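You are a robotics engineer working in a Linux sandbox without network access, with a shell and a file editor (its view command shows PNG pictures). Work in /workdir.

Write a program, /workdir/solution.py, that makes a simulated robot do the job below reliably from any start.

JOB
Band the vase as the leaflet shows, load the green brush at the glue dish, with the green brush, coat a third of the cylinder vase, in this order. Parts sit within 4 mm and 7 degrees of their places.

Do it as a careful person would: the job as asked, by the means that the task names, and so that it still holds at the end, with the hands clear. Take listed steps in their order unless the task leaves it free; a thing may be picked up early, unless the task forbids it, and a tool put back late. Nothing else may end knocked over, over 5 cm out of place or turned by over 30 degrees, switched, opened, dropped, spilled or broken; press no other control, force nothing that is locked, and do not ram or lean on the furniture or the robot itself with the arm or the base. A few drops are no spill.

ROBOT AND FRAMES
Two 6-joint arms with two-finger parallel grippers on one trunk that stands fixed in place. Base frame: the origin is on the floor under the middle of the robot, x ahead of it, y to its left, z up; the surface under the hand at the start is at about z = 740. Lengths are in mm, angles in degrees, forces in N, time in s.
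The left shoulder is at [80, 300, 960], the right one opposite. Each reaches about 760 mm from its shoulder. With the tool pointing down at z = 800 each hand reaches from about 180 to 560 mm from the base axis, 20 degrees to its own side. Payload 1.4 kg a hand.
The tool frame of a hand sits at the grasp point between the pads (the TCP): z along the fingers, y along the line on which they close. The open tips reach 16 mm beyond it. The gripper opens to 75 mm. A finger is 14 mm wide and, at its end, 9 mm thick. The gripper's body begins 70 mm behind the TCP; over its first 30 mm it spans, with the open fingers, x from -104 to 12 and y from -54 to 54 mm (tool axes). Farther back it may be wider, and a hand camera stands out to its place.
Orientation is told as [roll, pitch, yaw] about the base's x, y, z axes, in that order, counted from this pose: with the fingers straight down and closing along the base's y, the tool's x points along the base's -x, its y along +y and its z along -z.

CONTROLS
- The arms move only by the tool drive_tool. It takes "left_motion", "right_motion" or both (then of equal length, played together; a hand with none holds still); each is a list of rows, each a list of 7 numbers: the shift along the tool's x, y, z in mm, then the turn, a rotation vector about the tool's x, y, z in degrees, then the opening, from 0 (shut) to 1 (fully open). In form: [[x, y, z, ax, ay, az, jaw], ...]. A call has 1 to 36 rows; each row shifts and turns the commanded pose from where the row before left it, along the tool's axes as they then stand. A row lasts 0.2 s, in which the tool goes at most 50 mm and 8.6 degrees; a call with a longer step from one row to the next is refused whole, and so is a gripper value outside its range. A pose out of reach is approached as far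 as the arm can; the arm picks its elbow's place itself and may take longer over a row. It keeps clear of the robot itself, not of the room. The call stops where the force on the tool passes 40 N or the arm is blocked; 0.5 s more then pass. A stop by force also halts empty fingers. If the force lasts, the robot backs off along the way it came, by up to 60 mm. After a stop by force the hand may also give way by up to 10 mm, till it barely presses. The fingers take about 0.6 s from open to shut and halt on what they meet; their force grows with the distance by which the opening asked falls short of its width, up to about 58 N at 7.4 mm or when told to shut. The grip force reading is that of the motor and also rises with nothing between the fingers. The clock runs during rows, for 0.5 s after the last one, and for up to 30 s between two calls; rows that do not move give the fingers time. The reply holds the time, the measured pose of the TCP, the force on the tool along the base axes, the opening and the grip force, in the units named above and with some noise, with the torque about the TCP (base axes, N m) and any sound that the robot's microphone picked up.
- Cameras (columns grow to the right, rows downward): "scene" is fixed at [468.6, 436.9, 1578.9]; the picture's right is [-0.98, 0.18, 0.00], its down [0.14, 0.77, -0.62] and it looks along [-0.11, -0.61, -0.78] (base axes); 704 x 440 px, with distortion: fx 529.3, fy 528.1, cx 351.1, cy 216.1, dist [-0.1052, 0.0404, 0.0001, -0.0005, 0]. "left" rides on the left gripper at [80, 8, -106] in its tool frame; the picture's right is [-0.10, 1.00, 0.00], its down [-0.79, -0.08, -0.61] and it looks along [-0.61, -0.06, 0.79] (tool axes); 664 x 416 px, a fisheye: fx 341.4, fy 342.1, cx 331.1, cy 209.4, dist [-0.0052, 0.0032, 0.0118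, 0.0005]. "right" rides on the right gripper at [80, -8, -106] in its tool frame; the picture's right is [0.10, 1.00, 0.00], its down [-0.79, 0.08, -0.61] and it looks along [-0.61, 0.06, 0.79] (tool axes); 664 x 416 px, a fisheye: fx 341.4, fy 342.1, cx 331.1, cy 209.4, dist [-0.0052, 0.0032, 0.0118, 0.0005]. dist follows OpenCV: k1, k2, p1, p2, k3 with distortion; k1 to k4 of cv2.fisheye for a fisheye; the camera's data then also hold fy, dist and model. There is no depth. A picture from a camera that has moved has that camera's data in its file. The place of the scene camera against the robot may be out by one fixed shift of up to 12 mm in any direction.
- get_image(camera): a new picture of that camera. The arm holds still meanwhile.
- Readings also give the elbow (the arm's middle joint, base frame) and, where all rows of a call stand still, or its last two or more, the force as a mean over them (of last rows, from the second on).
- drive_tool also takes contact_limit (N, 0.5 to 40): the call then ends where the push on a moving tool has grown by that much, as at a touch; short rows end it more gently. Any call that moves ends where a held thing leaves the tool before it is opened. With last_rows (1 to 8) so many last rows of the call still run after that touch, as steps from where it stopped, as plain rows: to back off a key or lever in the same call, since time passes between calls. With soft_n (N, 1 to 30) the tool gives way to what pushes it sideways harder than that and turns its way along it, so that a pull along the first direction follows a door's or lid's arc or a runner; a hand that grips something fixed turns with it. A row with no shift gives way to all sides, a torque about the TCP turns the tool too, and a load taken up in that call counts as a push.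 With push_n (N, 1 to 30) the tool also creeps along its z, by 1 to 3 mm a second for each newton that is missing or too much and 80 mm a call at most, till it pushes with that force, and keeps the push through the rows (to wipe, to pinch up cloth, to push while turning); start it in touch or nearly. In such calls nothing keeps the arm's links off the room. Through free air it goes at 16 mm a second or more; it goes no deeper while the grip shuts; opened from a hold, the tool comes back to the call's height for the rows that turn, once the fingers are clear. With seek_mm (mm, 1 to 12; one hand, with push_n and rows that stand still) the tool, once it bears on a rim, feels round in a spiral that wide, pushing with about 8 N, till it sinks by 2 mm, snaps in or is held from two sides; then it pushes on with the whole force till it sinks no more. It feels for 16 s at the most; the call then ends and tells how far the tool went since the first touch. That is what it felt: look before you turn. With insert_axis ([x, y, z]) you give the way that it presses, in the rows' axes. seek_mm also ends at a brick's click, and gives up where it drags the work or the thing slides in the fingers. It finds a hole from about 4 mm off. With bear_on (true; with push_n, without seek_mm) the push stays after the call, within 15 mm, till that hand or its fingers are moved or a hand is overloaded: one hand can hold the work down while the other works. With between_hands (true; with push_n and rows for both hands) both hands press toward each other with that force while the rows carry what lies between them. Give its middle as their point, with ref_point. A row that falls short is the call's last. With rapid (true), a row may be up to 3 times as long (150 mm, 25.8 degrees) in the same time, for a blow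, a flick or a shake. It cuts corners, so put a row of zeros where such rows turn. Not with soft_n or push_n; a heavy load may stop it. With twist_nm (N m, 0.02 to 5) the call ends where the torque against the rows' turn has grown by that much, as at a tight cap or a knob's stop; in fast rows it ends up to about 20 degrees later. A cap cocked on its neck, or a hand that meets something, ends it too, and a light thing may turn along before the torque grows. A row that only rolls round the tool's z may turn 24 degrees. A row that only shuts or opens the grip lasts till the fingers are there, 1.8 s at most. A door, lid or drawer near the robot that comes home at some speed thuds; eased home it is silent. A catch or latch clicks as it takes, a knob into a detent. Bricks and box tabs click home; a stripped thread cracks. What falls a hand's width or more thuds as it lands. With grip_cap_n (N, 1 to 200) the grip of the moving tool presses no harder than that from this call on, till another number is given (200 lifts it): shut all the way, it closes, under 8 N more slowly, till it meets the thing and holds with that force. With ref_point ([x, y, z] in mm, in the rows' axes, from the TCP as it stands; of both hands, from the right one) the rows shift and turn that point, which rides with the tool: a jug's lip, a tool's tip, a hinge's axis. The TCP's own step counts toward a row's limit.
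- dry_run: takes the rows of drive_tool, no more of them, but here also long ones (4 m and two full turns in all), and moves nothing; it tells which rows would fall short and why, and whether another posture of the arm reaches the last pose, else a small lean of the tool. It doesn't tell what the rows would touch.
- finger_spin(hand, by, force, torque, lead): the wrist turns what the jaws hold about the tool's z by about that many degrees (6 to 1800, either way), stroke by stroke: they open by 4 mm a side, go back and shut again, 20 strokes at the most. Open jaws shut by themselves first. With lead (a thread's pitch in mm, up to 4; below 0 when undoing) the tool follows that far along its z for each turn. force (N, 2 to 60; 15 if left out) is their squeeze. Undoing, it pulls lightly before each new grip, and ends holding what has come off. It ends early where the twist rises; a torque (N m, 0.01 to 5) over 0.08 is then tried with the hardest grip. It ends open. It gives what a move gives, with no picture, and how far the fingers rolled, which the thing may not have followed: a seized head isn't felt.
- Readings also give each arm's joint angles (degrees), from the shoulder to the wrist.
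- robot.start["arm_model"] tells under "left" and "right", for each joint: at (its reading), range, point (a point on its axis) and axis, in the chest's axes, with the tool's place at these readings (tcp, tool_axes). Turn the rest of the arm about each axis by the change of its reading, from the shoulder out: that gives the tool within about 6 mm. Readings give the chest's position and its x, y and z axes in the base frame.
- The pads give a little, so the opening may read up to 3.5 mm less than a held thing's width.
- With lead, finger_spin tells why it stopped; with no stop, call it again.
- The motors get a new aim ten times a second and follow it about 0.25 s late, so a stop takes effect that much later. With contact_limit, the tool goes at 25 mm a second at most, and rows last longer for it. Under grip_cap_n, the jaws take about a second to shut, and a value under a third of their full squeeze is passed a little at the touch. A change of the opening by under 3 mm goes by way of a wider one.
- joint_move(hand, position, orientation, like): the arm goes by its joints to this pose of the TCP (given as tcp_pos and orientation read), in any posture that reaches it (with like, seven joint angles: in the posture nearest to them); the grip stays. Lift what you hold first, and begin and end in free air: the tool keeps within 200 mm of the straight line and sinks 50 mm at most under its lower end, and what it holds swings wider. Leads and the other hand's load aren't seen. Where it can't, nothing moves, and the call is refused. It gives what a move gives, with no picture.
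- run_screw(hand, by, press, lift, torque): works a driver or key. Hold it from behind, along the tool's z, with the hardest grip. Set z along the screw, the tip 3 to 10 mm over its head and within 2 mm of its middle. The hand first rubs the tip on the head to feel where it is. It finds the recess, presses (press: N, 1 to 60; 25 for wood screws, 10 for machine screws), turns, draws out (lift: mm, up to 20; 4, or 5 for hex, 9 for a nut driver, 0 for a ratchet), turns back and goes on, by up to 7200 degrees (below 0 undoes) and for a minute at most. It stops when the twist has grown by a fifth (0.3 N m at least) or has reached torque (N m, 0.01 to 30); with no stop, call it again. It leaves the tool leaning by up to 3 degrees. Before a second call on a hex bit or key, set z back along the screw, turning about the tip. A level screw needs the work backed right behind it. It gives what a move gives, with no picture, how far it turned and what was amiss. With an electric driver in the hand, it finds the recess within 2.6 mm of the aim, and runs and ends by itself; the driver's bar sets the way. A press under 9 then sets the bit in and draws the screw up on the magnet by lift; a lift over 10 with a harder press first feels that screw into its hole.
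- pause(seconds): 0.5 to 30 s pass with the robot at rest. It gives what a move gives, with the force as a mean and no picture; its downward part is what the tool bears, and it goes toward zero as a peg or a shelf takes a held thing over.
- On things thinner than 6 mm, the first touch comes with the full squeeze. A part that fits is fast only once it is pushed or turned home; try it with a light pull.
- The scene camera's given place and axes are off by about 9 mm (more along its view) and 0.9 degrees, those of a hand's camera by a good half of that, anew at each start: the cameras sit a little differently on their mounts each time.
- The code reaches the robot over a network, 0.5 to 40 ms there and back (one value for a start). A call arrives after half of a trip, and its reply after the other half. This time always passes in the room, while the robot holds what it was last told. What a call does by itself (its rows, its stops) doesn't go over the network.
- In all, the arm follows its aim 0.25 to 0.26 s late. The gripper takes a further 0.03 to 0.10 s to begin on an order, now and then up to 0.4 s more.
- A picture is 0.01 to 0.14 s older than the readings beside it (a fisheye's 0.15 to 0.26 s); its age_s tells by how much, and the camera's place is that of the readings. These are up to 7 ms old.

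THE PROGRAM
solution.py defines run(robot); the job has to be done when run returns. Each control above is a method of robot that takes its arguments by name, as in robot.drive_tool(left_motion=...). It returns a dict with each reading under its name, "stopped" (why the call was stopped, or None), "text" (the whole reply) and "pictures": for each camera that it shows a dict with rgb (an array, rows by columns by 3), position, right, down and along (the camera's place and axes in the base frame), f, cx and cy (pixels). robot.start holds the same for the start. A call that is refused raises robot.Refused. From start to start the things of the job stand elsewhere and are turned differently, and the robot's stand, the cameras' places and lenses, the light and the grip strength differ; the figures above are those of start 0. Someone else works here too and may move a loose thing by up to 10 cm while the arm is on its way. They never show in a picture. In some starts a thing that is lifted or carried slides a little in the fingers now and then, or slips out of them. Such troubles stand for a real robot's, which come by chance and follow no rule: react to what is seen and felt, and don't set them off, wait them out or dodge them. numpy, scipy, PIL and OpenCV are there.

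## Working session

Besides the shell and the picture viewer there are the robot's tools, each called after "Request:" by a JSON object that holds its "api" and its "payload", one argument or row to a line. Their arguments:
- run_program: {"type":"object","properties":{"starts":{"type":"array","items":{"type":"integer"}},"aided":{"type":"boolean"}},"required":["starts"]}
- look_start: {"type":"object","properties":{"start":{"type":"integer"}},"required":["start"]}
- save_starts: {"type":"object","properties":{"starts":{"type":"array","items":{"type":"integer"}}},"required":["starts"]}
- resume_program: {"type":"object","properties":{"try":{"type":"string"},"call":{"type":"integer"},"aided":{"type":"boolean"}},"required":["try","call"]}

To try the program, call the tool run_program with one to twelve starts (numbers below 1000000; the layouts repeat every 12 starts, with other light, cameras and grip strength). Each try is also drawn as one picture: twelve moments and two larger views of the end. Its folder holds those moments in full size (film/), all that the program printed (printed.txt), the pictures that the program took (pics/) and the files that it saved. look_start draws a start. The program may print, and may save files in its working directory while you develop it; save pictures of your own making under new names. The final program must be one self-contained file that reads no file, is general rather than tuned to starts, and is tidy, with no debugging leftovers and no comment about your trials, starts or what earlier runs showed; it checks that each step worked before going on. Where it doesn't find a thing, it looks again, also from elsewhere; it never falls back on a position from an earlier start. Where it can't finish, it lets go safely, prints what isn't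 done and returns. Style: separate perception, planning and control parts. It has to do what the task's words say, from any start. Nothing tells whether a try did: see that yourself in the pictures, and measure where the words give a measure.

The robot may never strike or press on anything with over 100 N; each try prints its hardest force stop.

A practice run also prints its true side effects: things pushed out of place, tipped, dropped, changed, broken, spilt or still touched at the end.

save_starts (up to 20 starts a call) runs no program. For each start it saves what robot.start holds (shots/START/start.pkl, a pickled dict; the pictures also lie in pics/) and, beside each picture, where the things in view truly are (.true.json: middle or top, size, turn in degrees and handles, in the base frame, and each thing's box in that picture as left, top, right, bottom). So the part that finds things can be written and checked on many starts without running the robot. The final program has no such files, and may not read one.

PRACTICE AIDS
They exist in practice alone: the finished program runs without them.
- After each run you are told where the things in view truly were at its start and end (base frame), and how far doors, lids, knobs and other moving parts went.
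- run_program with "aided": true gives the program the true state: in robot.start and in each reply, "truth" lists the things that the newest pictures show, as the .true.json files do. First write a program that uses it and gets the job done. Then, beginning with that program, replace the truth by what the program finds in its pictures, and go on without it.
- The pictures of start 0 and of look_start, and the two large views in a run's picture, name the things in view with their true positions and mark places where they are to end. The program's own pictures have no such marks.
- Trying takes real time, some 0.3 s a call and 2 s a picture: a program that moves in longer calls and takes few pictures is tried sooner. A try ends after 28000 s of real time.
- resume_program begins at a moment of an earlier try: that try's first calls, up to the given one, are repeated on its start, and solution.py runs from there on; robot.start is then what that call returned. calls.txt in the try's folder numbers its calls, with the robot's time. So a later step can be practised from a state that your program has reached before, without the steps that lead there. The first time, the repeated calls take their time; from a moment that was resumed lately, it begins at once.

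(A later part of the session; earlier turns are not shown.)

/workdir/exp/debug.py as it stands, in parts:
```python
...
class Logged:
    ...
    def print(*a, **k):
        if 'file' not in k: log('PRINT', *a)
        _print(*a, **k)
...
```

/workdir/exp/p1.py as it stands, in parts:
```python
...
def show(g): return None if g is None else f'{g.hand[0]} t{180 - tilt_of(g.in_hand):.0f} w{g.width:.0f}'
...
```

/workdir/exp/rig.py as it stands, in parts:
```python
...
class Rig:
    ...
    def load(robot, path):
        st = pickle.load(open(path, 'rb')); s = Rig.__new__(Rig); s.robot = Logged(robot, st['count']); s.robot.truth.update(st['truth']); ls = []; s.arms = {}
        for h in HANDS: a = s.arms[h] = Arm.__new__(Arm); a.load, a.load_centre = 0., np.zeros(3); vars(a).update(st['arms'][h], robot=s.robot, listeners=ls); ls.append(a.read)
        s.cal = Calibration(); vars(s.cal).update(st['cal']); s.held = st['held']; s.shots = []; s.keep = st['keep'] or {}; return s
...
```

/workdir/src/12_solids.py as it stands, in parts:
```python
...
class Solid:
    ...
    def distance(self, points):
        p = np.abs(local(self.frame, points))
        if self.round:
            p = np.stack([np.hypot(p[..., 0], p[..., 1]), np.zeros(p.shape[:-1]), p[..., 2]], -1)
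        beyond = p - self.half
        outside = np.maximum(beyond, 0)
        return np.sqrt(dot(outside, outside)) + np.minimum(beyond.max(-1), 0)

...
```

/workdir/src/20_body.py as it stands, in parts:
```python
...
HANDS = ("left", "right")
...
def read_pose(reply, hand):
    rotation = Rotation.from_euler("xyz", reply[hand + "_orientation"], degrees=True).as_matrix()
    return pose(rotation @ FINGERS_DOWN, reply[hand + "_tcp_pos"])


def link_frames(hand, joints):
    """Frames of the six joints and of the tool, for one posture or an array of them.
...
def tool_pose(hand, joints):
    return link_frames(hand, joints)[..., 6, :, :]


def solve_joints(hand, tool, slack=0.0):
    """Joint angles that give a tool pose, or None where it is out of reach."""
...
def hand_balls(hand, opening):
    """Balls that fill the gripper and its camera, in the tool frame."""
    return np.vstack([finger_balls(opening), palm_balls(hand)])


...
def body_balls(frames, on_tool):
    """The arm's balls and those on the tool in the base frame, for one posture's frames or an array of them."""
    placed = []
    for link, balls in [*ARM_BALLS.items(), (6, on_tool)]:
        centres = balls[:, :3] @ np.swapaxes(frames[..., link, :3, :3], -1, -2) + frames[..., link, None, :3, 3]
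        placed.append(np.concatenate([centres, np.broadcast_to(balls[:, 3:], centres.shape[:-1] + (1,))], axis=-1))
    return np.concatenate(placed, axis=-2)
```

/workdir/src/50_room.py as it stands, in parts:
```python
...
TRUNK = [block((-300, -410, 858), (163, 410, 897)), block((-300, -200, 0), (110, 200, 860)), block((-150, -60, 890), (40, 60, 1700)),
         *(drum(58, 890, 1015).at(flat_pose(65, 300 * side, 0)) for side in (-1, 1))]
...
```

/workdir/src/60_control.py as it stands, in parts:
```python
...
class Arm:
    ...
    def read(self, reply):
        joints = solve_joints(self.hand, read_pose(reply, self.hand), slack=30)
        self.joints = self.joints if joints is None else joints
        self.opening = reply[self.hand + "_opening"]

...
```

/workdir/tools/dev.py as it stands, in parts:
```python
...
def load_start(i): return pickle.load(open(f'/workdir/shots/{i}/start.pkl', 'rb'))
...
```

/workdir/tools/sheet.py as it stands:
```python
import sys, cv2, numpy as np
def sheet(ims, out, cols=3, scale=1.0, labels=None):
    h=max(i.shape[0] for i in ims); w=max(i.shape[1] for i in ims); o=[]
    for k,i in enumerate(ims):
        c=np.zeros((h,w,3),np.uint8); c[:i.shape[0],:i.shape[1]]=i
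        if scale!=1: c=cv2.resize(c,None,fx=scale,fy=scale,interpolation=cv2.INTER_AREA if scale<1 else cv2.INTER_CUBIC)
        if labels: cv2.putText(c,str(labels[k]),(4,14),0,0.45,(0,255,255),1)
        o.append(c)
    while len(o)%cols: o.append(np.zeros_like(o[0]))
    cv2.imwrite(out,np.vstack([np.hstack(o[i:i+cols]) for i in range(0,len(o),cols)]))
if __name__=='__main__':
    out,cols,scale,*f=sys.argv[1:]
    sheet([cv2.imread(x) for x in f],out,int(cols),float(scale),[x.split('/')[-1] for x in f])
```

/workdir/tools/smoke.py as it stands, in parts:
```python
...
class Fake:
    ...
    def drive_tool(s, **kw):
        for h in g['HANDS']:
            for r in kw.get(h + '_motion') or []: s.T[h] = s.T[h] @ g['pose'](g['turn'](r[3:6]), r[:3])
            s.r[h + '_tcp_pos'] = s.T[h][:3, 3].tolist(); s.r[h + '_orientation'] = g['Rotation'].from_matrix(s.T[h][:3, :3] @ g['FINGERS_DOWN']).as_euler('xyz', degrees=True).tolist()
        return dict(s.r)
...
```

```bash
cd /workdir
sed -n 260,420p runs/024_start51/log.txt | grep -v "^ *[0-9]* *[0-9.]* *\. " | cut -c1-200 | head -120
```

```text
 160  333.9   look right V55 glas:[458.0, 55.0, 780.0]t0 cyli:[461.0, 53.0, 904.0]t1
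 160  333.9   measure {left:V54 right:V55} <470.8,53.7,924.0 t26.0 y150> 4.00 = ([ -2.3    2.87 -22.73] [-0.73  2.36  0.02])
 161  336.3   slide left <474.4,56.3,911.2 t24.4 y151> 25 = None err [ 0.99 -0.29  0.04 -0.03 -0.2   0.  ] q [-30.  35.  75.  47.  90.  -3.]
 162  336.3   look left V56 glas:[458.0, 55.0, 780.0]t0 cyli:[464.0, 56.0, 891.0]t2
 163  336.3   look right V57 glas:[458.0, 55.0, 780.0]t0 cyli:[464.0, 56.0, 891.0]t2
 163  336.3   measure {left:V56 right:V57} <475.4,56.0,911.2 t24.5 y151> 2.00 = ([-4.23  0.1  -8.07] [ 0.61 -1.34 -0.08])
 164  340.1   nudge left [472.3   54.03 822.32] [-2.17 -1.15  0.  ] = None
 165  340.1   look left V58 glas:[458.0, 55.0, 780.0]t0 cyli:[463.0, 55.0, 891.0]t2
 166  340.1   look right V59 glas:[458.0, 55.0, 780.0]t0 cyli:[463.0, 55.0, 891.0]t2
 166  340.1   measure {left:V58 right:V59} <474.0,55.3,911.1 t24.4 y151> 2.00 = ([-2.58  1.43 -8.11] [ 0.92 -1.82  0.03])
 167  342.2   slide left <471.2,53.7,913.1 t25.5 y150> 25 = None err [ 1.03 -1.25 -2.44 -0.09  0.1  -0.3 ] q [-32.  34.  77.  45.  89.  -3.]
 168  342.2   look left V60 glas:[458.0, 55.0, 780.0]t0 cyli:[462.0, 52.0, 891.0]t1
 169  342.2   look right V61 glas:[458.0, 55.0, 780.0]t0 cyli:[462.0, 52.0, 891.0]t1
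 169  342.2   measure {left:V60 right:V61} <472.2,52.5,910.6 t25.4 y150> 2.00 = ([-4.12  3.1  -7.39] [ 0.69 -0.2   0.  ])
 170  346.0   nudge left [471.06  51.37 821.85] [-2.25  1.9   0.  ] = None
 171  346.0   look left V62 glas:[458.0, 55.0, 780.0]t0 cyli:[460.0, 53.0, 890.0]t1
 172  346.0   look right V63 glas:[458.0, 55.0, 780.0]t0 cyli:[460.0, 53.0, 890.0]t1
 172  346.0   measure {left:V62 right:V63} <470.6,53.8,910.3 t25.0 y150> 2.00 = ([-1.21  1.76 -7.85] [-0.3  -0.59 -0.01])
 177  363.1   nudge left [468.64  53.35 821.85] [0.79 0.48 0.  ] = None
 178  363.1   look left V64 glas:[458.0, 55.0, 780.0]t0 cyli:[460.0, 53.0, 891.0]t1
 179  363.1   look right V65 glas:[458.0, 55.0, 780.0]t0 cyli:[460.0, 53.0, 891.0]t1
 179  363.1   measure {left:V64 right:V65} <471.0,53.6,911.0 t25.2 y150> 2.00 = ([-1.87  2.04 -8.35] [-0.4  -0.33 -0.04])
 180  366.9   nudge left [469.48  53.28 822.51] [0.25 0.68 0.  ] = None
 181  366.9   look left V66 glas:[458.0, 55.0, 780.0]t0 cyli:[460.0, 53.0, 891.0]t0
 182  366.9   look right V67 glas:[458.0, 55.0, 780.0]t0 cyli:[460.0, 53.0, 891.0]t0
 182  366.9   measure {left:V66 right:V67} <471.3,54.1,911.2 t25.3 y150> 2.00 = ([-2.22  1.58 -8.58] [-0.49 -0.27 -0.05])
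 182  366.9  line_up = ([470.04  53.78 822.68] 8.58)
 183  369.9  lower left [470.04  53.78 822.68] 17.58 = 12.99
 184  371.5  slide left <469.8,54.9,886.5 t23.6 y150> 30 = None err [-0.   -0.12  4.57 -0.23 -0.25 -0.14] q [-32.  36.  79.  44.  89.  -3.]
 184  371.5  > release left
 185  372.6   grip Arm 75.00 = None 74.90
 185  372.6  > withdraw left 85
 187  375.4  look left V68
 187  375.4  > inspect_seat vase (V68) right
 189  377.8   look right V69
 189  377.8   check_seat (V68 V69) vase = True <468.8,55.1,797.7 t0.8 y-0>
 189  377.8 == state saved
 189  377.8 > seat wide band
 190  381.4  go left <275.0,320.0,985.0 t0.0 y180> = None err [-1.21  0.28 -0.37  0.44  0.18  0.04] q [  3.  -3. 107.  79.  88.   2.]
 192  386.3  go right <275.0,-320.0,985.0 t0.0 y180> = None err [-2.92 -0.3  -4.49 -0.42 -0.49  0.19] q [ -4.  -4. 109.  76.  90.  -7.]
 192  386.3  plan_grasp = Grasp(left tilt35 [ 6.9   0.   15.56] off60 open75) cpu4.0
 192  386.3  > take wide band Grasp(left tilt35 [ 6.9   0.   15.56] off60 open75)
 193  391.3   grip Arm 75.00 = None 74.90
 194  396.1   go left <271.4,-156.3,815.1 t34.8 y110> = None err [ 0.56 -1.47  0.91  0.26  0.07  0.13] q [-65.  40.  94.  14.  92.   2.]
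 195  396.1   look left V70
 195  396.1   confirm (V70) wide band = True <285.5,-194.6,747.0 t0.8 y-0>
 196  398.1   slide left <277.6,-174.3,790.9 t34.5 y110> 60 = None err [ 0.01  2.61 -0.75  0.4   0.15  0.17] q [-66.  45.  90.  12.  91.   2.]
 197  398.1   look left V71
 197  398.1   confirm (V71) wide band = True <285.4,-194.3,747.4 t0.9 y-0>
 198  400.5   slide left <284.2,-191.5,764.1 t34.4 y110> 40.00 = None err [ 1.5  -0.85  3.42 -0.57 -0.33 -0.12] q [-66.  52.  84.  11.  91.   2.]
 199  401.9   slide left <284.2,-191.5,764.1 t34.4 y110> 20.00 = None err [ 1.52 -1.15  3.56 -0.6  -0.35 -0.02] q [-66.  52.  84.  11.  91.   2.]
 200  403.5   grip Arm 0 = None 56.70
 201  405.4   slide left <285.6,-192.8,802.7 t35.1 y109> = None err [ 1.79 -4.03  2.53 -0.93 -0.43  0.06] q [-66.  48.  82.  16.  91.   2.]
 202  405.4   look left V72 glas:[458.0, 55.0, 780.0]t0 cyli:[457.0, 55.0, 870.0]t0 wide:[278.0, -195.0, 795.0]t1
 202  405.4   in_hand (V72) wide band <287.4,-196.8,805.2 t36.1 y109> <10.5,-0.0,17.4 t35.7 y106> = <9.0,0.2,18.7 t33.1 y107>
 202  405.4  > watch right [469.34  53.06 942.7 ] (<467.3,54.0,985.3 t32.5 y150> <466.9,55.5,876.3 t32.5 y150> <430.2,77.8,943.8 t32.5 y150>)
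 205  410.0     (board not matched)
 205  410.0   look right V73
 205  410.0  watch = V73
 205  410.0  confirm (V73) vase = True <463.2,50.4,800.8 t0.3 y-0>
 205  410.0 PRINT Setback in 'seat the wide band': there is no clear way for the left hand.
 205  410.0 > recover
 208  417.5  grip Arm 75.00 = None 75.00
 208  417.5  > withdraw right 80
 210  421.6 == state saved
 210  421.6 > seat wide band
 210  421.6  > watch right [462.65  49.68 945.81] (<460.3,51.0,988.4 t33.1 y150> <460.7,51.5,879.4 t33.1 y150> <423.5,74.5,946.4 t33.1 y150>)
 213  426.2   look right V74
 213  426.2  watch = V74
 213  426.2  confirm (V74) vase = False None
 213  426.2 PRINT Setback in 'seat the wide band': the vase is not where it was.
 213  426.2 > recover
 216  429.2  grip Arm 75.00 = None 75.00
 216  429.2  > withdraw right 80
 218  433.3 == state saved
 218  433.3 > locate
 220  437.9  go right <275.0,-320.0,985.0 t0.0 y180> = None err [-49.44 -84.29  46.66  -8.28  -6.61 -25.01] q [-26. -14. 106.  82.  97.  -4.]
 220  437.9 PRINT Setback in 'find the things': there is no clear way for the left hand.
 220  437.9 > recover
 223  466.9  grip Arm 75.00 = None 75.00
 223  466.9 == state saved
 223  466.9 > locate
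 225  470.8  go right <275.0,-320.0,985.0 t0.0 y180> = None err [-53.29 -80.78  41.13  -7.79  -5.17 -24.4 ] q [-25. -14. 107.  82.  96.  -4.]
 225  470.8 PRINT Setback in 'find the things': there is no clear way for the left hand.
 225  470.8 > recover
 228  500.8  grip Arm 75.00 = None 75.00
 228  500.8 == state saved
 228  500.8 > locate
 230  504.7  go right <275.0,-320.0,985.0 t0.0 y180> = None err [-53.01 -81.34  42.12  -8.08  -5.15 -23.92] q [-25. -14. 107.  82.  97.  -4.]
 230  504.7 PRINT Setback in 'find the things': there is no clear way for the left hand.
 230  504.7 > recover
 233  534.4  grip Arm 75.00 = None 75.00
 233  534.4 == state saved
 233  534.4 > locate
 235  538.3  go right <275.0,-320.0,985.0 t0.0 y180> = None err [-53.99 -81.07  41.9   -7.86  -4.96 -24.3 ] q [-25. -14. 107.  82.  97.  -4.]
 235  538.3 PRINT Setback in 'find the things': there is no clear way for the left hand.
 235  538.3 > recover
 238  568.0  grip Arm 75.00 = None 75.00
 238  568.0 == state saved
 238  568.0 > locate
 240  571.9  go right <275.0,-320.0,985.0 t0.0 y180> = None err [-52.51 -82.47  41.61  -8.07  -5.03 -24.11] q [-25. -13. 107.  82.  97.  -4.]
 240  571.9 PRINT Setback in 'find the things': there is no clear way for the left hand.
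 240  571.9 > recover
 243  600.7  grip Arm 75.00 = None 75.00
 243  600.7 == state saved
 243  600.7 > locate
 245  604.6  go right <275.0,-320.0,985.0 t0.0 y180> = None err [-53.3  -81.28  42.32  -7.9   -5.14 -24.61] q [-25. -14. 107.  82.  97.  -4.]
 245  604.6 PRINT Setback in 'find the things': there is no clear way for the left hand.
 245  604.6 > recover
 248  634.8  grip Arm 75.00 = None 75.00
 248  634.8 == state saved
 248  634.8 > locate
 250  638.7  go right <275.0,-320.0,985.0 t0.0 y180> = None err [-52.51 -81.67  42.21  -7.87  -5.07 -24.1 ] q [-25. -13. 106.  82.  97.  -4.]
 250  638.7 PRINT Setback in 'find the things': there is no clear way for the left hand.
 250  638.7 > recover
 253  669.0  grip Arm 75.00 = None 75.00
 253  669.0 == state saved
 253  669.0 > locate
 255  672.9  go right <275.0,-320.0,985.0 t0.0 y180> = None err [-53.8  -81.99  41.4   -7.86  -4.96 -24.2 ] q [-25. -14. 107.  82.  97.  -4.]
 255  672.9 PRINT Setback in 'find the things': there is no clear way for the left hand.
```

```bash
cd /workdir; python tools/show.py 024_start51 /tmp/a.png 3 80 25:vase:0:raw 27:vase:0:raw 29:vase:0:raw 47:vase:10:raw 48:vase:10:raw 26:vase:0:raw
```

```text
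(no output)
```

View /tmp/a.png

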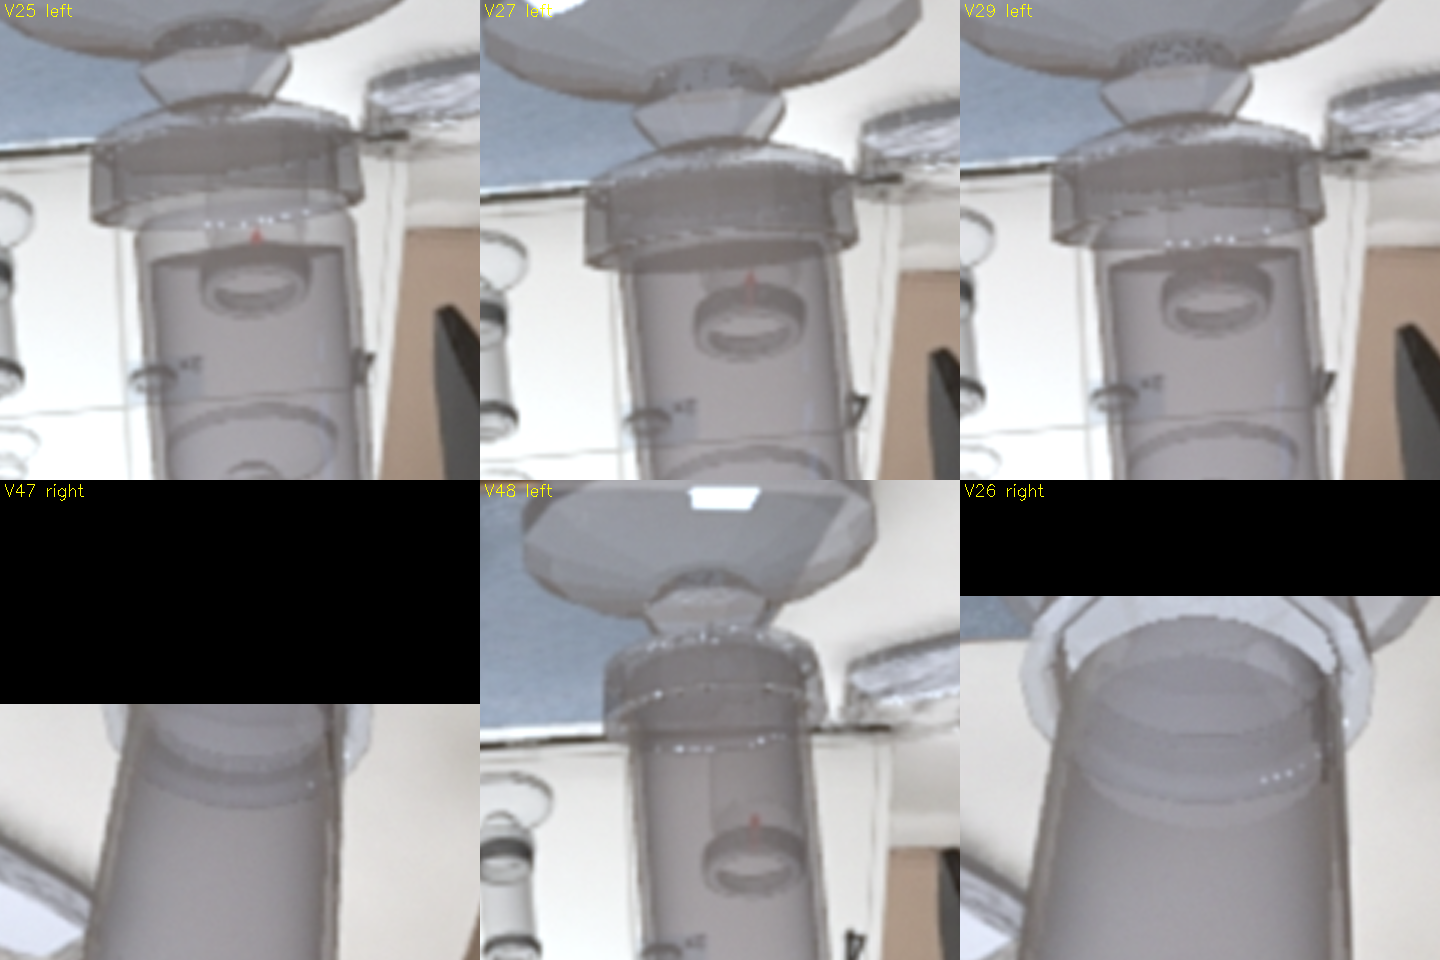

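```bash
cd /workdir; sed -n 200,226p runs/024_start51/calls.txt | cut -c1-260; cat runs/024_start51/printed.txt | head -20 | cut -c1-250
```

```text
200 403.5 s drive_tool
201 405.4 s drive_tool
202 405.5 s get_image
203 409.1 s drive_tool
204 410.0 s drive_tool
205 410.0 s get_image
206 415.7 s drive_tool
207 416.6 s drive_tool
208 417.5 s drive_tool
209 420.7 s drive_tool
210 421.6 s drive_tool
211 425.2 s drive_tool
212 426.2 s drive_tool
213 426.2 s get_image
214 427.3 s drive_tool
215 428.2 s drive_tool
216 429.2 s drive_tool
217 432.3 s drive_tool
218 433.3 s drive_tool
219 437.0 s drive_tool
220 437.9 s drive_tool
221 465.0 s drive_tool
222 465.9 s drive_tool
223 466.9 s drive_tool
224 469.8 s drive_tool
225 470.8 s drive_tool
226 499.0 s drive_tool
Setback in 'seat the vase': the vase does not sit in its place.
Setback in 'seat the wide band': there is no clear way for the left hand.
Setback in 'seat the wide band': the vase is not where it was.
Setback in 'find the things': there is no clear way for the left hand.
Setback in 'find the things': there is no clear way for the left hand.
Setback in 'find the things': there is no clear way for the left hand.
Setback in 'find the things': there is no clear way for the left hand.
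Setback in 'find the things': there is no clear way for the left hand.
Setback in 'find the things': there is no clear way for the left hand.
Setback in 'find the things': there is no clear way for the left hand.
Setback in 'find the things': there is no clear way for the left hand.
Setback in 'find the things': there is no clear way for the left hand.
Traceback (most recent call last):
  File "solution.py", line 2161, in run
    job.work()
    ~~~~~~~~^^
  File "solution.py", line 2051, in work
    self.park(hand)
    ~~~~~~~~~^^^^^^
  File "solution.py", line 1784, in park
```

```bash
cd /workdir; cat exp/paint.py; cat exp/e11.py; cat tools/build.py
```

```text
def tellb(g, label=''):
    t = g.robot.truth['green brush']; v = g.robot.truth['cylinder vase']; F = g.tool('left') @ g.keep['B']
    print('   ', label, 'brush', t['centre'], t['yaw'], t['tilt'], 'model', F[:3, 3], round(heading(F[:3, 0]), 1), round(math.degrees(math.asin(-F[2, 0])), 1), 'vase', v['centre'], v['yaw'], v['tilt'], 'open', g.arms['left'].opening)
def at(g, p, yaw, slope, roll=0):
    B = g.keep['B']; a = B[:3, 0]; y = unit(Y - a * a[1])
    return pose(turn(yaw * Z) @ turn(slope * Y) @ turn(roll * X), p) @ inverse(pose(np.c_[a, y, np.cross(a, y)], carry(B, 106 * X)))
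def dip_pose(g):
    D, _ = g.thing('dish'); sp = g.space('left'); best = None; head = heading(D[:3, 3] - [60, 300, 0])
    for yaw in head + np.arange(-40, 41, 5):
        for slope in range(15, 41, 5):
            for along in range(-40, 41, 8):
                tip = D[:3, 3] * [1, 1, 0] + along * direction(yaw) + 750 * Z; p = local(D, tip)
                if abs(p[0]) > 12 or abs(p[1]) > 42: continue
                back = local(D, tip - np.arange(0, 150, 2.)[:, None] * direction(yaw)); k = np.argmax((np.abs(back[:, 0]) > 26) | (np.abs(back[:, 1]) > 56)); gap = 750 + 2 * k * math.tan(slope * RAD) - 766 - 12
                q = sp.joints_for(at(g, tip, yaw, slope))
                if q is None or gap < 0: continue
                score = min(gap, 8) + min(q[2] - 22, 12) + slope / 10
                if best is None or score > best[0]: best = score, tip, yaw, slope, q
    print('dip', best); return best[1:4]
def stroke(g, points, speed=30):
    h = 'left'; sp = g.space(h); path = [g.arms[h].angles]
    for T in points:
        p = sp.line(path[-1], T, 3); assert p is not None, 'no line'; path += list(p[1:])
    ok = g.arms[h].follow(np.array(path), speed, learn=False); print('stroke', difference(g.tool(h), points[-1]), g.arms[h].force)
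def pen_grip(gamma, roll, x=-62):
    return pose(turn(-(180 - gamma) * Y) @ turn(roll * X), (-3, 0, 0)) @ pose(position=-x * X)
def brush_balls(B): return np.c_[carry(B, np.linspace(-100, 100, 14)[:, None] * X), np.full(14, 8.)]
def handover(g, Hr):
    rng = np.random.default_rng(0); best = None; solids = g.solids(['brush'])
    for k in range(4000):
        F = pose(turn(rng.uniform(-180, 180) * Z) @ turn(rng.uniform(-30, 40) * Y) @ turn(rng.uniform(-180, 180) * X), rng.uniform([260, -80, 880], [460, 200, 1050]))
        qr = g.cal.joints_for('right', F @ inverse(Hr))
        if qr is None: continue
        for roll in (90, -90):
            Hl = pen_grip(85, roll); T = F @ inverse(Hl); qs = [g.cal.joints_for('left', T @ pose(position=-d * Z)) for d in (0, 70)]
            if any(q is None for q in qs): continue
            margin = min(np.minimum(q - JOINT_LOW, JOINT_HIGH - q).min() for q in qs + [qr])
            if best and min(margin, 20) < best[0]: continue
            rb = body_balls(g.cal.frames('right', qr), hand_balls('right', 12)); lb = body_balls(g.cal.frames('left', qs[0]), hand_balls('left', 40))
            gap = min(Space(g.cal, 'left', hand_balls('left', 40), solids, rb).clearance(np.array(qs)).min(), Space(g.cal, 'right', np.vstack([hand_balls('right', 12), brush_balls(Hr)[7:]]), solids, lb).clearance(qr))
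            score = min(margin, gap, 20)
            if best is None or score > best[0]: best = score, F, Hl, qr, qs
    print('handover', best[0], best[1][:3, 3], best[1][:3, 0], best[3], best[4]); return best[1:3]
def run(robot):
    g = Rig.load(robot, '/workdir/runs/016_start9/state_105.pkl'); h = 'left'
    try:
        g.park('left'); r = 'right'
        F, _ = g.thing('brush'); yaw = heading(F[:3, 0]); g.arms[r].grip(35)
        G = pose(tool_rotation(yaw + 180, 20), carry(F, (10, 0, 3)))
        sp = g.space(r, ['brush']); print('gap', sp.clearance(sp.joints_for(G)))
        g.go(r, shifted(G, 45 * Z), ['brush']); g.look(r, 'above brush'); g.slide(r, G, 40); g.arms[r].grip(0, 200); print('opening', g.arms[r].opening)
        g.look(r, 'gripped'); F, _ = g.thing('brush'); Hr = g.keep['Hr'] = inverse(g.tool(r)) @ F
        g.slide(r, shifted(g.tool(r), 40 * Z), 50); g.held[r] = brush_balls(Hr)
        F, B = handover(g, Hr); g.go(r, F @ inverse(Hr), ['brush']); g.look(r, 'presented'); g.arms[h].grip(40); g.held[r] = g.held[r][7:]
        G = g.tool(r) @ Hr @ inverse(B); g.go(h, G @ pose(position=-70 * Z), ['brush']); g.look(h, 'before brush'); g.slide(h, G, 40); g.look(h, 'at brush'); g.arms[h].grip(0, 200); print('opening', g.arms[h].opening)
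        g.look(h, 'both'); B = g.keep['B'] = inverse(g.tool(h)) @ g.tool(r) @ Hr; print(B); g.arms[r].grip(45); g.held[r] = np.zeros((0, 4)); g.slide(r, g.tool(r) @ pose(position=-50 * Z), 80); g.look(h, 'taken'); g.look(r, 'given'); tellb(g)
        g.held[h] = brush_balls(B); g.arms[r].grip(75); g.park(r); g.save('taken')
        tip, yaw, slope = dip_pose(g)
        g.go(h, at(g, tip + 40 * Z, yaw, slope), ['brush']); g.look(h, 'above dish'); tellb(g)
        for dz in (8, 5, 2, -1):
            g.slide(h, at(g, tip + dz * Z, yaw, slope), 25); g.look(h, 'dip %d' % dz); tellb(g)
        g.slide(h, at(g, tip + 50 * Z, yaw, slope), 50); g.save('loaded')
        V, _ = g.thing('vase'); c = V[:3, 3] * [1, 1, 0]; r = 'right'
        G = pose(tool_rotation(heading(c - [60, -300, 0]) + 10, 55), c + 941 * Z)
        g.go(r, G @ pose(position=-60 * Z), ['vase', 'lipped']); g.slide(r, G, 30); g.arms[r].grip(0, 30); print('opening', g.arms[r].opening); g.look(r, 'holding')
        yaw = heading(c - [60, 300, 0]); g.go(h, at(g, c - 60 * direction(yaw) + 880 * Z, yaw, 32), ['brush']); g.look(h, 'ready'); tellb(g); g.save('ready')
        def on(a, z, r): return at(g, c - r * direction(yaw + a) + z * Z, yaw + 0.3 * a, 32)
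        for z, a0, a1, r_ in ((870, -110, 0, 18), (870, 110, 0, 18), (900, 110, -110, 15)):
            stroke(g, [on(a, z, 50) for a in np.linspace(0, a0, 6)], 100)
            stroke(g, [on(a0, z, r_)] + [on(a, z, r_) for a in np.linspace(a0, a1, 12)[1:]], 40); g.look(r, 'stroked'); tellb(g)
            stroke(g, [on(a1, z, 45)], 50)
        stroke(g, [on(-60, 870, 60), on(-20, 870, 70)], 80); g.look(h, 'end'); g.look(r, 'end'); g.look('scene')
    finally:
        g.save('end')
import sys, glob
# build.py [extra files...]  -> solution.py ; without extras the final program
parts=[open(f).read() for f in sorted(glob.glob('/workdir/src/*.py'))+sys.argv[1:]]
open('/workdir/solution.py','w').write(''.join(parts))
```

```bash
cd /workdir; cat > solution.py <<'EOF'
def run(robot):
    def go(rows, hand='right'):
        r = robot.drive_tool(**{hand + '_motion': rows})
        print(r[hand + '_tcp_pos'], r[hand + '_orientation'], r['stopped'], [l for l in r['text'].splitlines() if not l.startswith(('left_', 'right_', 'chest', 'time_s'))], [k for k in r if not k.startswith(('left_', 'right_', 'chest'))])
    go([[0, 0, -40, 0, 0, 0, 1]] * 3)
    go([[-30, 0, 0, 0, 0, 0, 1]] * 8)
    go([[30, 0, 0, 0, 0, 0, 1]] * 8)
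    go([[0, 0, -40, 0, 0, 0, 1]] * 3, 'left')
    go([[0, -30, 0, 0, 0, 0, 1]] * 8, 'left')
    go([[0, 30, 0, 0, 0, 0, 1]] * 12)
    go([[0, -30, 0, 0, 0, 0, 1]] * 12)
EOF
```

```text
(no output)
```

Request:
{"api": "run_program", "payload": {
  "starts": [2],
  "aided": true
}}

```text
start 2: the program ran to its end; ended at 13 s after 7 calls; force stops 0; side effects: none; picture: runs/025_start2/film.png
truly, at the start (base frame, mm): glass pedestal middle [579.0, -48.0, 780.0], turned 80.0 degrees; cylinder vase middle [571.0, 90.0, 820.0], turned 145.0 degrees; wide rhinestone band middle [411.0, -247.0, 758.0], turned 159.0 degrees; lipped rhinestone band middle [513.0, -210.0, 756.0], turned -154.0 degrees; green brush middle [400.0, -85.0, 771.0], turned -89.0 degrees; glue dish middle [482.0, 258.0, 753.0], turned -109.0 degrees; vase project board middle [480.0, -96.0, 756.0], turned -89.0 degrees
truly, at the end (base frame, mm): glass pedestal middle [579.0, -48.0, 780.0], turned 80.0 degrees; cylinder vase middle [571.0, 90.0, 820.0], turned 145.0 degrees; wide rhinestone band middle [411.0, -247.0, 758.0], turned 159.0 degrees; lipped rhinestone band middle [513.0, -210.0, 756.0], turned -154.0 degrees; green brush middle [400.0, -85.0, 771.0], turned -89.0 degrees; glue dish middle [482.0, 258.0, 753.0], turned -109.0 degrees; vase project board middle [480.0, -96.0, 756.0], turned -89.0 degrees; vase leaflet middle [785.0, 28.0, 873.0], turned -87.0 degrees
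[405.9, -302.6, 993.3] [0.5, -1.4, -0.1] None ["right joints allow a turn about the tool's z of: [120.0, -120.0]"] ['stopped', 'text', 'time_s', "right joints allow a turn about the tool's z of", 'truth', 'pictures']
[416.8, -302.7, 1003.8] [0.5, -1.4, -0.1] None ['right hand out of reach, approached as far as the arm can: row 1 (row 1: joint 4 at its end (1 is at the shoulder); short by 11.0 mm and 0.0 degrees)', "right joints allow a turn about the tool's z of: [120.0, -120.0]"] ['stopped', 'text', 'time_s', 'right hand out of reach, approached as far as the arm can', "right joints allow a turn about the tool's z of", 'truth', 'pictures']
[182.6, -301.8, 1000.7] [0.5, -1.7, -0.2] None ["right joints allow a turn about the tool's z of: [80.0, -80.0]"] ['stopped', 'text', 'time_s', "right joints allow a turn about the tool's z of", 'truth', 'pictures']
[405.9, 303.9, 993.6] [0.7, -1.2, -0.3] None ["left joints allow a turn about the tool's z of: [120.0, -120.0]"] ['stopped', 'text', 'time_s', "left joints allow a turn about the tool's z of", 'truth', 'pictures']
[392.4, 173.2, 1000.6] [0.2, -0.6, -1.2] None ['left hand out of reach, approached as far as the arm can: row 5 (row 5: joint 4 at its end (1 is at the shoulder); short by 21.0 mm and 0.0 degrees)', "left joints allow a turn about the tool's z of: [140.0, -100.0]"] ['stopped', 'text', 'time_s', 'left hand out of reach, approached as far as the arm can', "left joints allow a turn about the tool's z of", 'truth', 'pictures']
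[176.5, 59.1, 1002.9] [2.2, -0.6, 0.5] None ["right joints allow a turn about the tool's z of: [50.0, -20.0]"] ['stopped', 'text', 'time_s', "right joints allow a turn about the tool's z of", 'truth', 'pictures']
[180.9, -303.0, 999.5] [-0.1, -1.3, -2.5] None ["right joints allow a turn about the tool's z of: [80.0, -70.0]"] ['stopped', 'text', 'time_s', "right joints allow a turn about the tool's z of", 'truth', 'pictures']
```

```bash
cd /workdir; cat > /tmp/t.py <<'EOF'
exec(open('/workdir/tools/dev.py').read())
s = load_start(2)
for h in HANDS: print(h, [(j['range']) for j in s['arm_model'][h]['joints']] if 'joints' in s['arm_model'][h] else s['arm_model'][h])
print(solve_joints('right', read_pose({'right_orientation':[0.5,-1.4,-0.1],'right_tcp_pos':[416.8,-302.7,1003.8]},'right'),30))
shots = pickle.load(open('/workdir/runs/024_start51/shots.pkl','rb'))[0]
for k in (72,73,74): print(k, shots[k]['postures']['right']['joints'], shots[k]['postures']['left']['joints'])
EOF
python /tmp/t.py
```

```text
left {'at': [-0.3, 26.88, 0.0, 93.61, 59.53, 90.7, -0.62], 'range': [[-148.0, 173.0], [-88.0, 118.0], [0.0, 0.0], [2.0, 175.0], [-88.0, 88.0], [2.0, 178.0], [-118.0, 118.0]], 'point': [[60.0, 300.0, -40.9], [80.0, 300.1, 0.0], [80.0, 300.1, 0.0], [199.4, 300.7, 235.5], [440.9, 302.0, 162.9], [480.4, 302.2, 88.8], [440.9, 302.4, 53.6]], 'axis': [[0.0, 0.0, -1.0], [-0.0052, 1.0, 0.0], [0.0, 0.0, 0.0], [-0.0052, 1.0, 0.0], [-0.0052, 1.0, 0.0], [1.0, 0.0052, -0.0004], [0.0004, -0.0123, 0.9999]], 'slides': [False, False, False, False, False, False, False], 'tcp': [396.8, 304.3, -77.4], 'tool_axes': [[-1.0, 0.0056, 0.0005], [0.0056, 0.9999, 0.0123], [-0.0004, 0.0123, -0.9999]]}
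right {'at': [-0.43, 26.81, 0.0, 93.62, 59.43, 89.47, -0.51], 'range': [[-148.0, 173.0], [-88.0, 118.0], [0.0, 0.0], [2.0, 175.0], [-88.0, 88.0], [2.0, 178.0], [-118.0, 118.0]], 'point': [[60.0, -300.0, -40.9], [80.0, -300.1, 0.0], [80.0, -300.1, 0.0], [199.1, -301.0, 235.6], [440.7, -302.8, 163.3], [480.4, -303.2, 89.4], [441.0, -302.5, 54.0]], 'axis': [[0.0, 0.0, 1.0], [0.0075, 1.0, 0.0], [0.0, 0.0, 0.0], [0.0075, 1.0, 0.0], [0.0075, 1.0, 0.0], [-1.0, 0.0075, -0.0025], [0.0026, 0.0092, -1.0]], 'slides': [False, False, False, False, False, False, False], 'tcp': [397.3, -301.4, -77.1], 'tool_axes': [[-1.0, -0.0014, -0.0026], [-0.0015, 1.0, 0.0092], [0.0026, 0.0092, -1.0]]}
[-0.61 29.23 62.01 87.37 89.49 -0.51]
72 [ -3.91  -3.71 109.02  75.75  90.33  -6.71] [-65.77  47.6   82.1   15.51  91.07   1.83]
73 [ 22.66  -6.46 110.15  25.74 100.64  -5.32] [-65.78  47.54  82.17  15.41  91.07   1.82]
74 [ 22.26  -8.98 112.75  26.12 100.74  -4.42] [-65.79  47.51  81.98  15.52  91.07   1.81]
```

```bash
cd /workdir; python tools/show.py 024_start51 /tmp/a.png 1 0 26 34 55 54 73 74; grep -n "look left\|look right" runs/024_start5[478]/log.txt | grep cyli | grep -v "wide\|lipp" | cut -c1-150
```

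```text
runs/024_start54/log.txt:48:  23   68.6   look right V8 glas:[498.0, -143.0, 780.0]t0 cyli:[681.0, -10.0, 858.0]t1
runs/024_start54/log.txt:56:  27   77.5  look right V10 glas:[498.0, -143.0, 780.0]t0 cyli:[495.0, -141.0, 902.0]t2
runs/024_start54/log.txt:60:  28   77.5   look left V11 glas:[498.0, -143.0, 780.0]t0 cyli:[495.0, -141.0, 902.0]t2
runs/024_start54/log.txt:61:  29   77.5   look right V12 glas:[498.0, -143.0, 780.0]t0 cyli:[495.0, -141.0, 902.0]t2
runs/024_start54/log.txt:68:  31   79.9   look left V13 glas:[498.0, -143.0, 780.0]t0 cyli:[499.0, -141.0, 890.0]t1
runs/024_start54/log.txt:69:  32   79.9   look right V14 glas:[498.0, -143.0, 780.0]t0 cyli:[499.0, -141.0, 890.0]t1
runs/024_start54/log.txt:76:  36   90.2   look left V15 glas:[498.0, -143.0, 780.0]t0 cyli:[501.0, -141.0, 891.0]t1
runs/024_start54/log.txt:77:  37   90.2   look right V16 glas:[498.0, -143.0, 780.0]t0 cyli:[501.0, -141.0, 891.0]t1
runs/024_start57/log.txt:49:  24   70.3   look right V8 glas:[512.0, -98.0, 780.0]t0 cyli:[579.0, 5.0, 863.0]t2
runs/024_start57/log.txt:57:  28   77.8  look right V10 glas:[512.0, -98.0, 780.0]t0 cyli:[512.0, -98.0, 903.0]t1
runs/024_start57/log.txt:61:  29   77.8   look left V11 glas:[512.0, -98.0, 780.0]t0 cyli:[512.0, -98.0, 903.0]t1
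runs/024_start57/log.txt:62:  30   77.8   look right V12 glas:[512.0, -98.0, 780.0]t0 cyli:[512.0, -98.0, 903.0]t1
runs/024_start57/log.txt:69:  32   80.5   look left V13 glas:[512.0, -98.0, 780.0]t0 cyli:[516.0, -95.0, 890.0]t1
runs/024_start57/log.txt:70:  33   80.5   look right V14 glas:[512.0, -98.0, 780.0]t0 cyli:[516.0, -95.0, 890.0]t1
runs/024_start57/log.txt:77:  39   97.6   look left V15 glas:[512.0, -98.0, 780.0]t0 cyli:[514.0, -95.0, 889.0]t0
runs/024_start57/log.txt:78:  40   97.6   look right V16 glas:[512.0, -98.0, 780.0]t0 cyli:[514.0, -95.0, 889.0]t0
runs/024_start57/log.txt:88:  43  102.9   look left V17 glas:[512.0, -98.0, 780.0]t0 cyli:[514.0, -97.0, 881.0]t1
runs/024_start57/log.txt:89:  44  102.9   look right V18 glas:[512.0, -98.0, 780.0]t0 cyli:[514.0, -97.0, 881.0]t1
runs/024_start57/log.txt:96:  46  104.9   look left V19 glas:[512.0, -98.0, 780.0]t0 cyli:[515.0, -96.0, 888.0]t0
runs/024_start57/log.txt:97:  47  104.9   look right V20 glas:[512.0, -98.0, 780.0]t0 cyli:[515.0, -96.0, 888.0]t0
runs/024_start57/log.txt:104:  53  122.0   look left V21 glas:[512.0, -98.0, 780.0]t0 cyli:[517.0, -96.0, 890.0]t1
runs/024_start57/log.txt:105:  54  122.0   look right V22 glas:[512.0, -98.0, 780.0]t0 cyli:[517.0, -96.0, 890.0]t1
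runs/024_start57/log.txt:112:  60  139.1   look left V23 glas:[512.0, -98.0, 780.0]t0 cyli:[517.0, -97.0, 890.0]t1
runs/024_start57/log.txt:113:  61  139.1   look right V24 glas:[512.0, -98.0, 780.0]t0 cyli:[517.0, -97.0, 890.0]t1
runs/024_start57/log.txt:120:  67  156.2   look left V25 glas:[512.0, -98.0, 780.0]t0 cyli:[516.0, -97.0, 889.0]t1
runs/024_start57/log.txt:121:  68  156.2   look right V26 glas:[512.0, -98.0, 780.0]t0 cyli:[516.0, -97.0, 889.0]t1
runs/024_start58/log.txt:47:  23   65.7  look left V8 glas:[553.0, 182.0, 813.0]t7 cyli:[661.0, 121.0, 812.0]t0
runs/024_start58/log.txt:53:  25   69.8  look left V9 glas:[445.0, -45.0, 799.0]t1 cyli:[661.0, 121.0, 812.0]t0
runs/024_start58/log.txt:78:  40   95.1   look left V13 glas:[448.0, -48.0, 780.0]t0 cyli:[664.0, 121.0, 851.0]t1
runs/024_start58/log.txt:86:  44  103.2  look left V15 glas:[448.0, -48.0, 780.0]t0 cyli:[441.0, -52.0, 905.0]t0
runs/024_start58/log.txt:90:  45  103.2   look left V16 glas:[448.0, -48.0, 780.0]t0 cyli:[441.0, -52.0, 905.0]t0
runs/024_start58/log.txt:91:  46  103.2   look right V17 glas:[448.0, -48.0, 780.0]t0 cyli:[441.0, -52.0, 905.0]t0
runs/024_start58/log.txt:98:  48  105.5   look left V18 glas:[448.0, -48.0, 780.0]t0 cyli:[453.0, -50.0, 897.0]t0
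runs/024_start58/log.txt:99:  49  105.5   look right V19 glas:[448.0, -48.0, 780.0]t0 cyli:[453.0, -50.0, 897.0]t0
runs/024_start58/log.txt:106:  55  122.6   look left V20 glas:[448.0, -48.0, 780.0]t0 cyli:[451.0, -50.0, 896.0]t1
runs/024_start58/log.txt:107:  56  122.6   look right V21 glas:[448.0, -48.0, 780.0]t0 cyli:[451.0, -50.0, 896.0]t1
runs/024_start58/log.txt:114:  61  136.4   look left V22 glas:[448.0, -48.0, 780.0]t0 cyli:[450.0, -51.0, 897.0]t1
runs/024_start58/log.txt:115:  62  136.4   look right V23 glas:[448.0, -48.0, 780.0]t0 cyli:[450.0, -51.0, 897.0]t1
```

View /tmp/a.png

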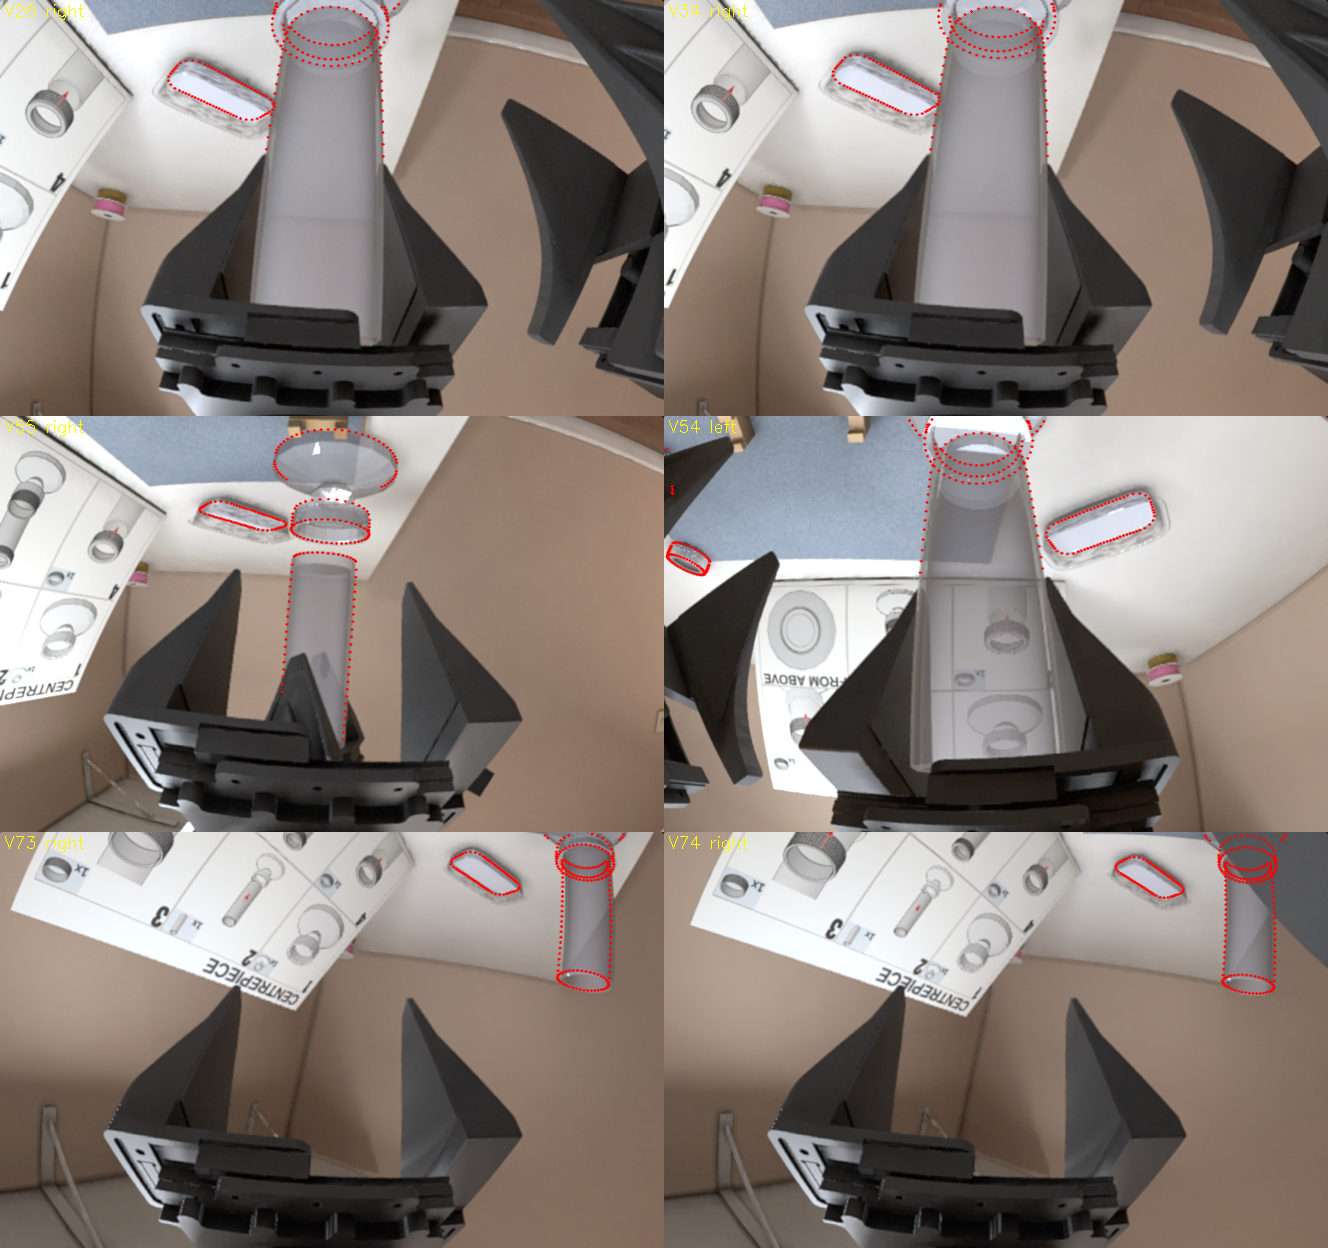

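```bash
cd /workdir; cat > /tmp/t.py <<'EOF'
exec(open('/workdir/tools/dev.py').read())
L = np.array([-65.78,47.54,82.17,15.41,91.07,1.82])
lb = body_balls(link_frames('left', L), hand_balls('left', 57))
for q in ([22.66,-6.46,110.15,25.74,100.64,-5.32],[22.26,-8.98,112.75,26.12,100.74,-4.42]):
    rb = body_balls(link_frames('right', np.array(q)), hand_balls('right', 75))
    d = np.linalg.norm(rb[:,None,:3]-lb[None,:,:3],axis=2)-rb[:,None,3]-lb[None,:,3]
    i,j = np.unravel_index(d.argmin(), d.shape); print(d.min(), i, rb[i], j, lb[j], len(rb))
    for s in TRUNK:
        g = s.distance(rb[11:,:3])-rb[11:,3]; print('  trunk', g.min().round(1), g.argmin()+11)
    print(tool_pose('right', np.array(q))[:3,3])
print(link_frames('left', L)[:, :3, 3])
EOF
python /tmp/t.py
```

```text
11.717668045762053 78 [ 308.44 -228.43 1045.29   20.  ] 12 [ 278.03 -184.69 1000.31   38.  ] 79
  trunk 187.7 78
  trunk 253.0 78
  trunk 280.2 11
  trunk 178.1 78
  trunk 470.5 30
[ 440.12 -178.98 1038.32]
9.112330933839758 78 [ 296.3  -233.29 1042.83   20.  ] 12 [ 278.03 -184.69 1000.31   38.  ] 79
  trunk 177.6 78
  trunk 243.1 78
  trunk 273.8 11
  trunk 164.8 78
  trunk 469.6 30
[ 428.79 -186.19 1035.08]
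[[  60.    300.    960.  ]
 [  68.2   281.76  960.  ]
 [ 148.11  104.14 1138.22]
 [ 241.15 -102.71 1027.85]
 [ 258.47 -141.19  967.3 ]
 [ 258.47 -141.19  967.3 ]
 [ 281.1  -195.68  805.45]]
```

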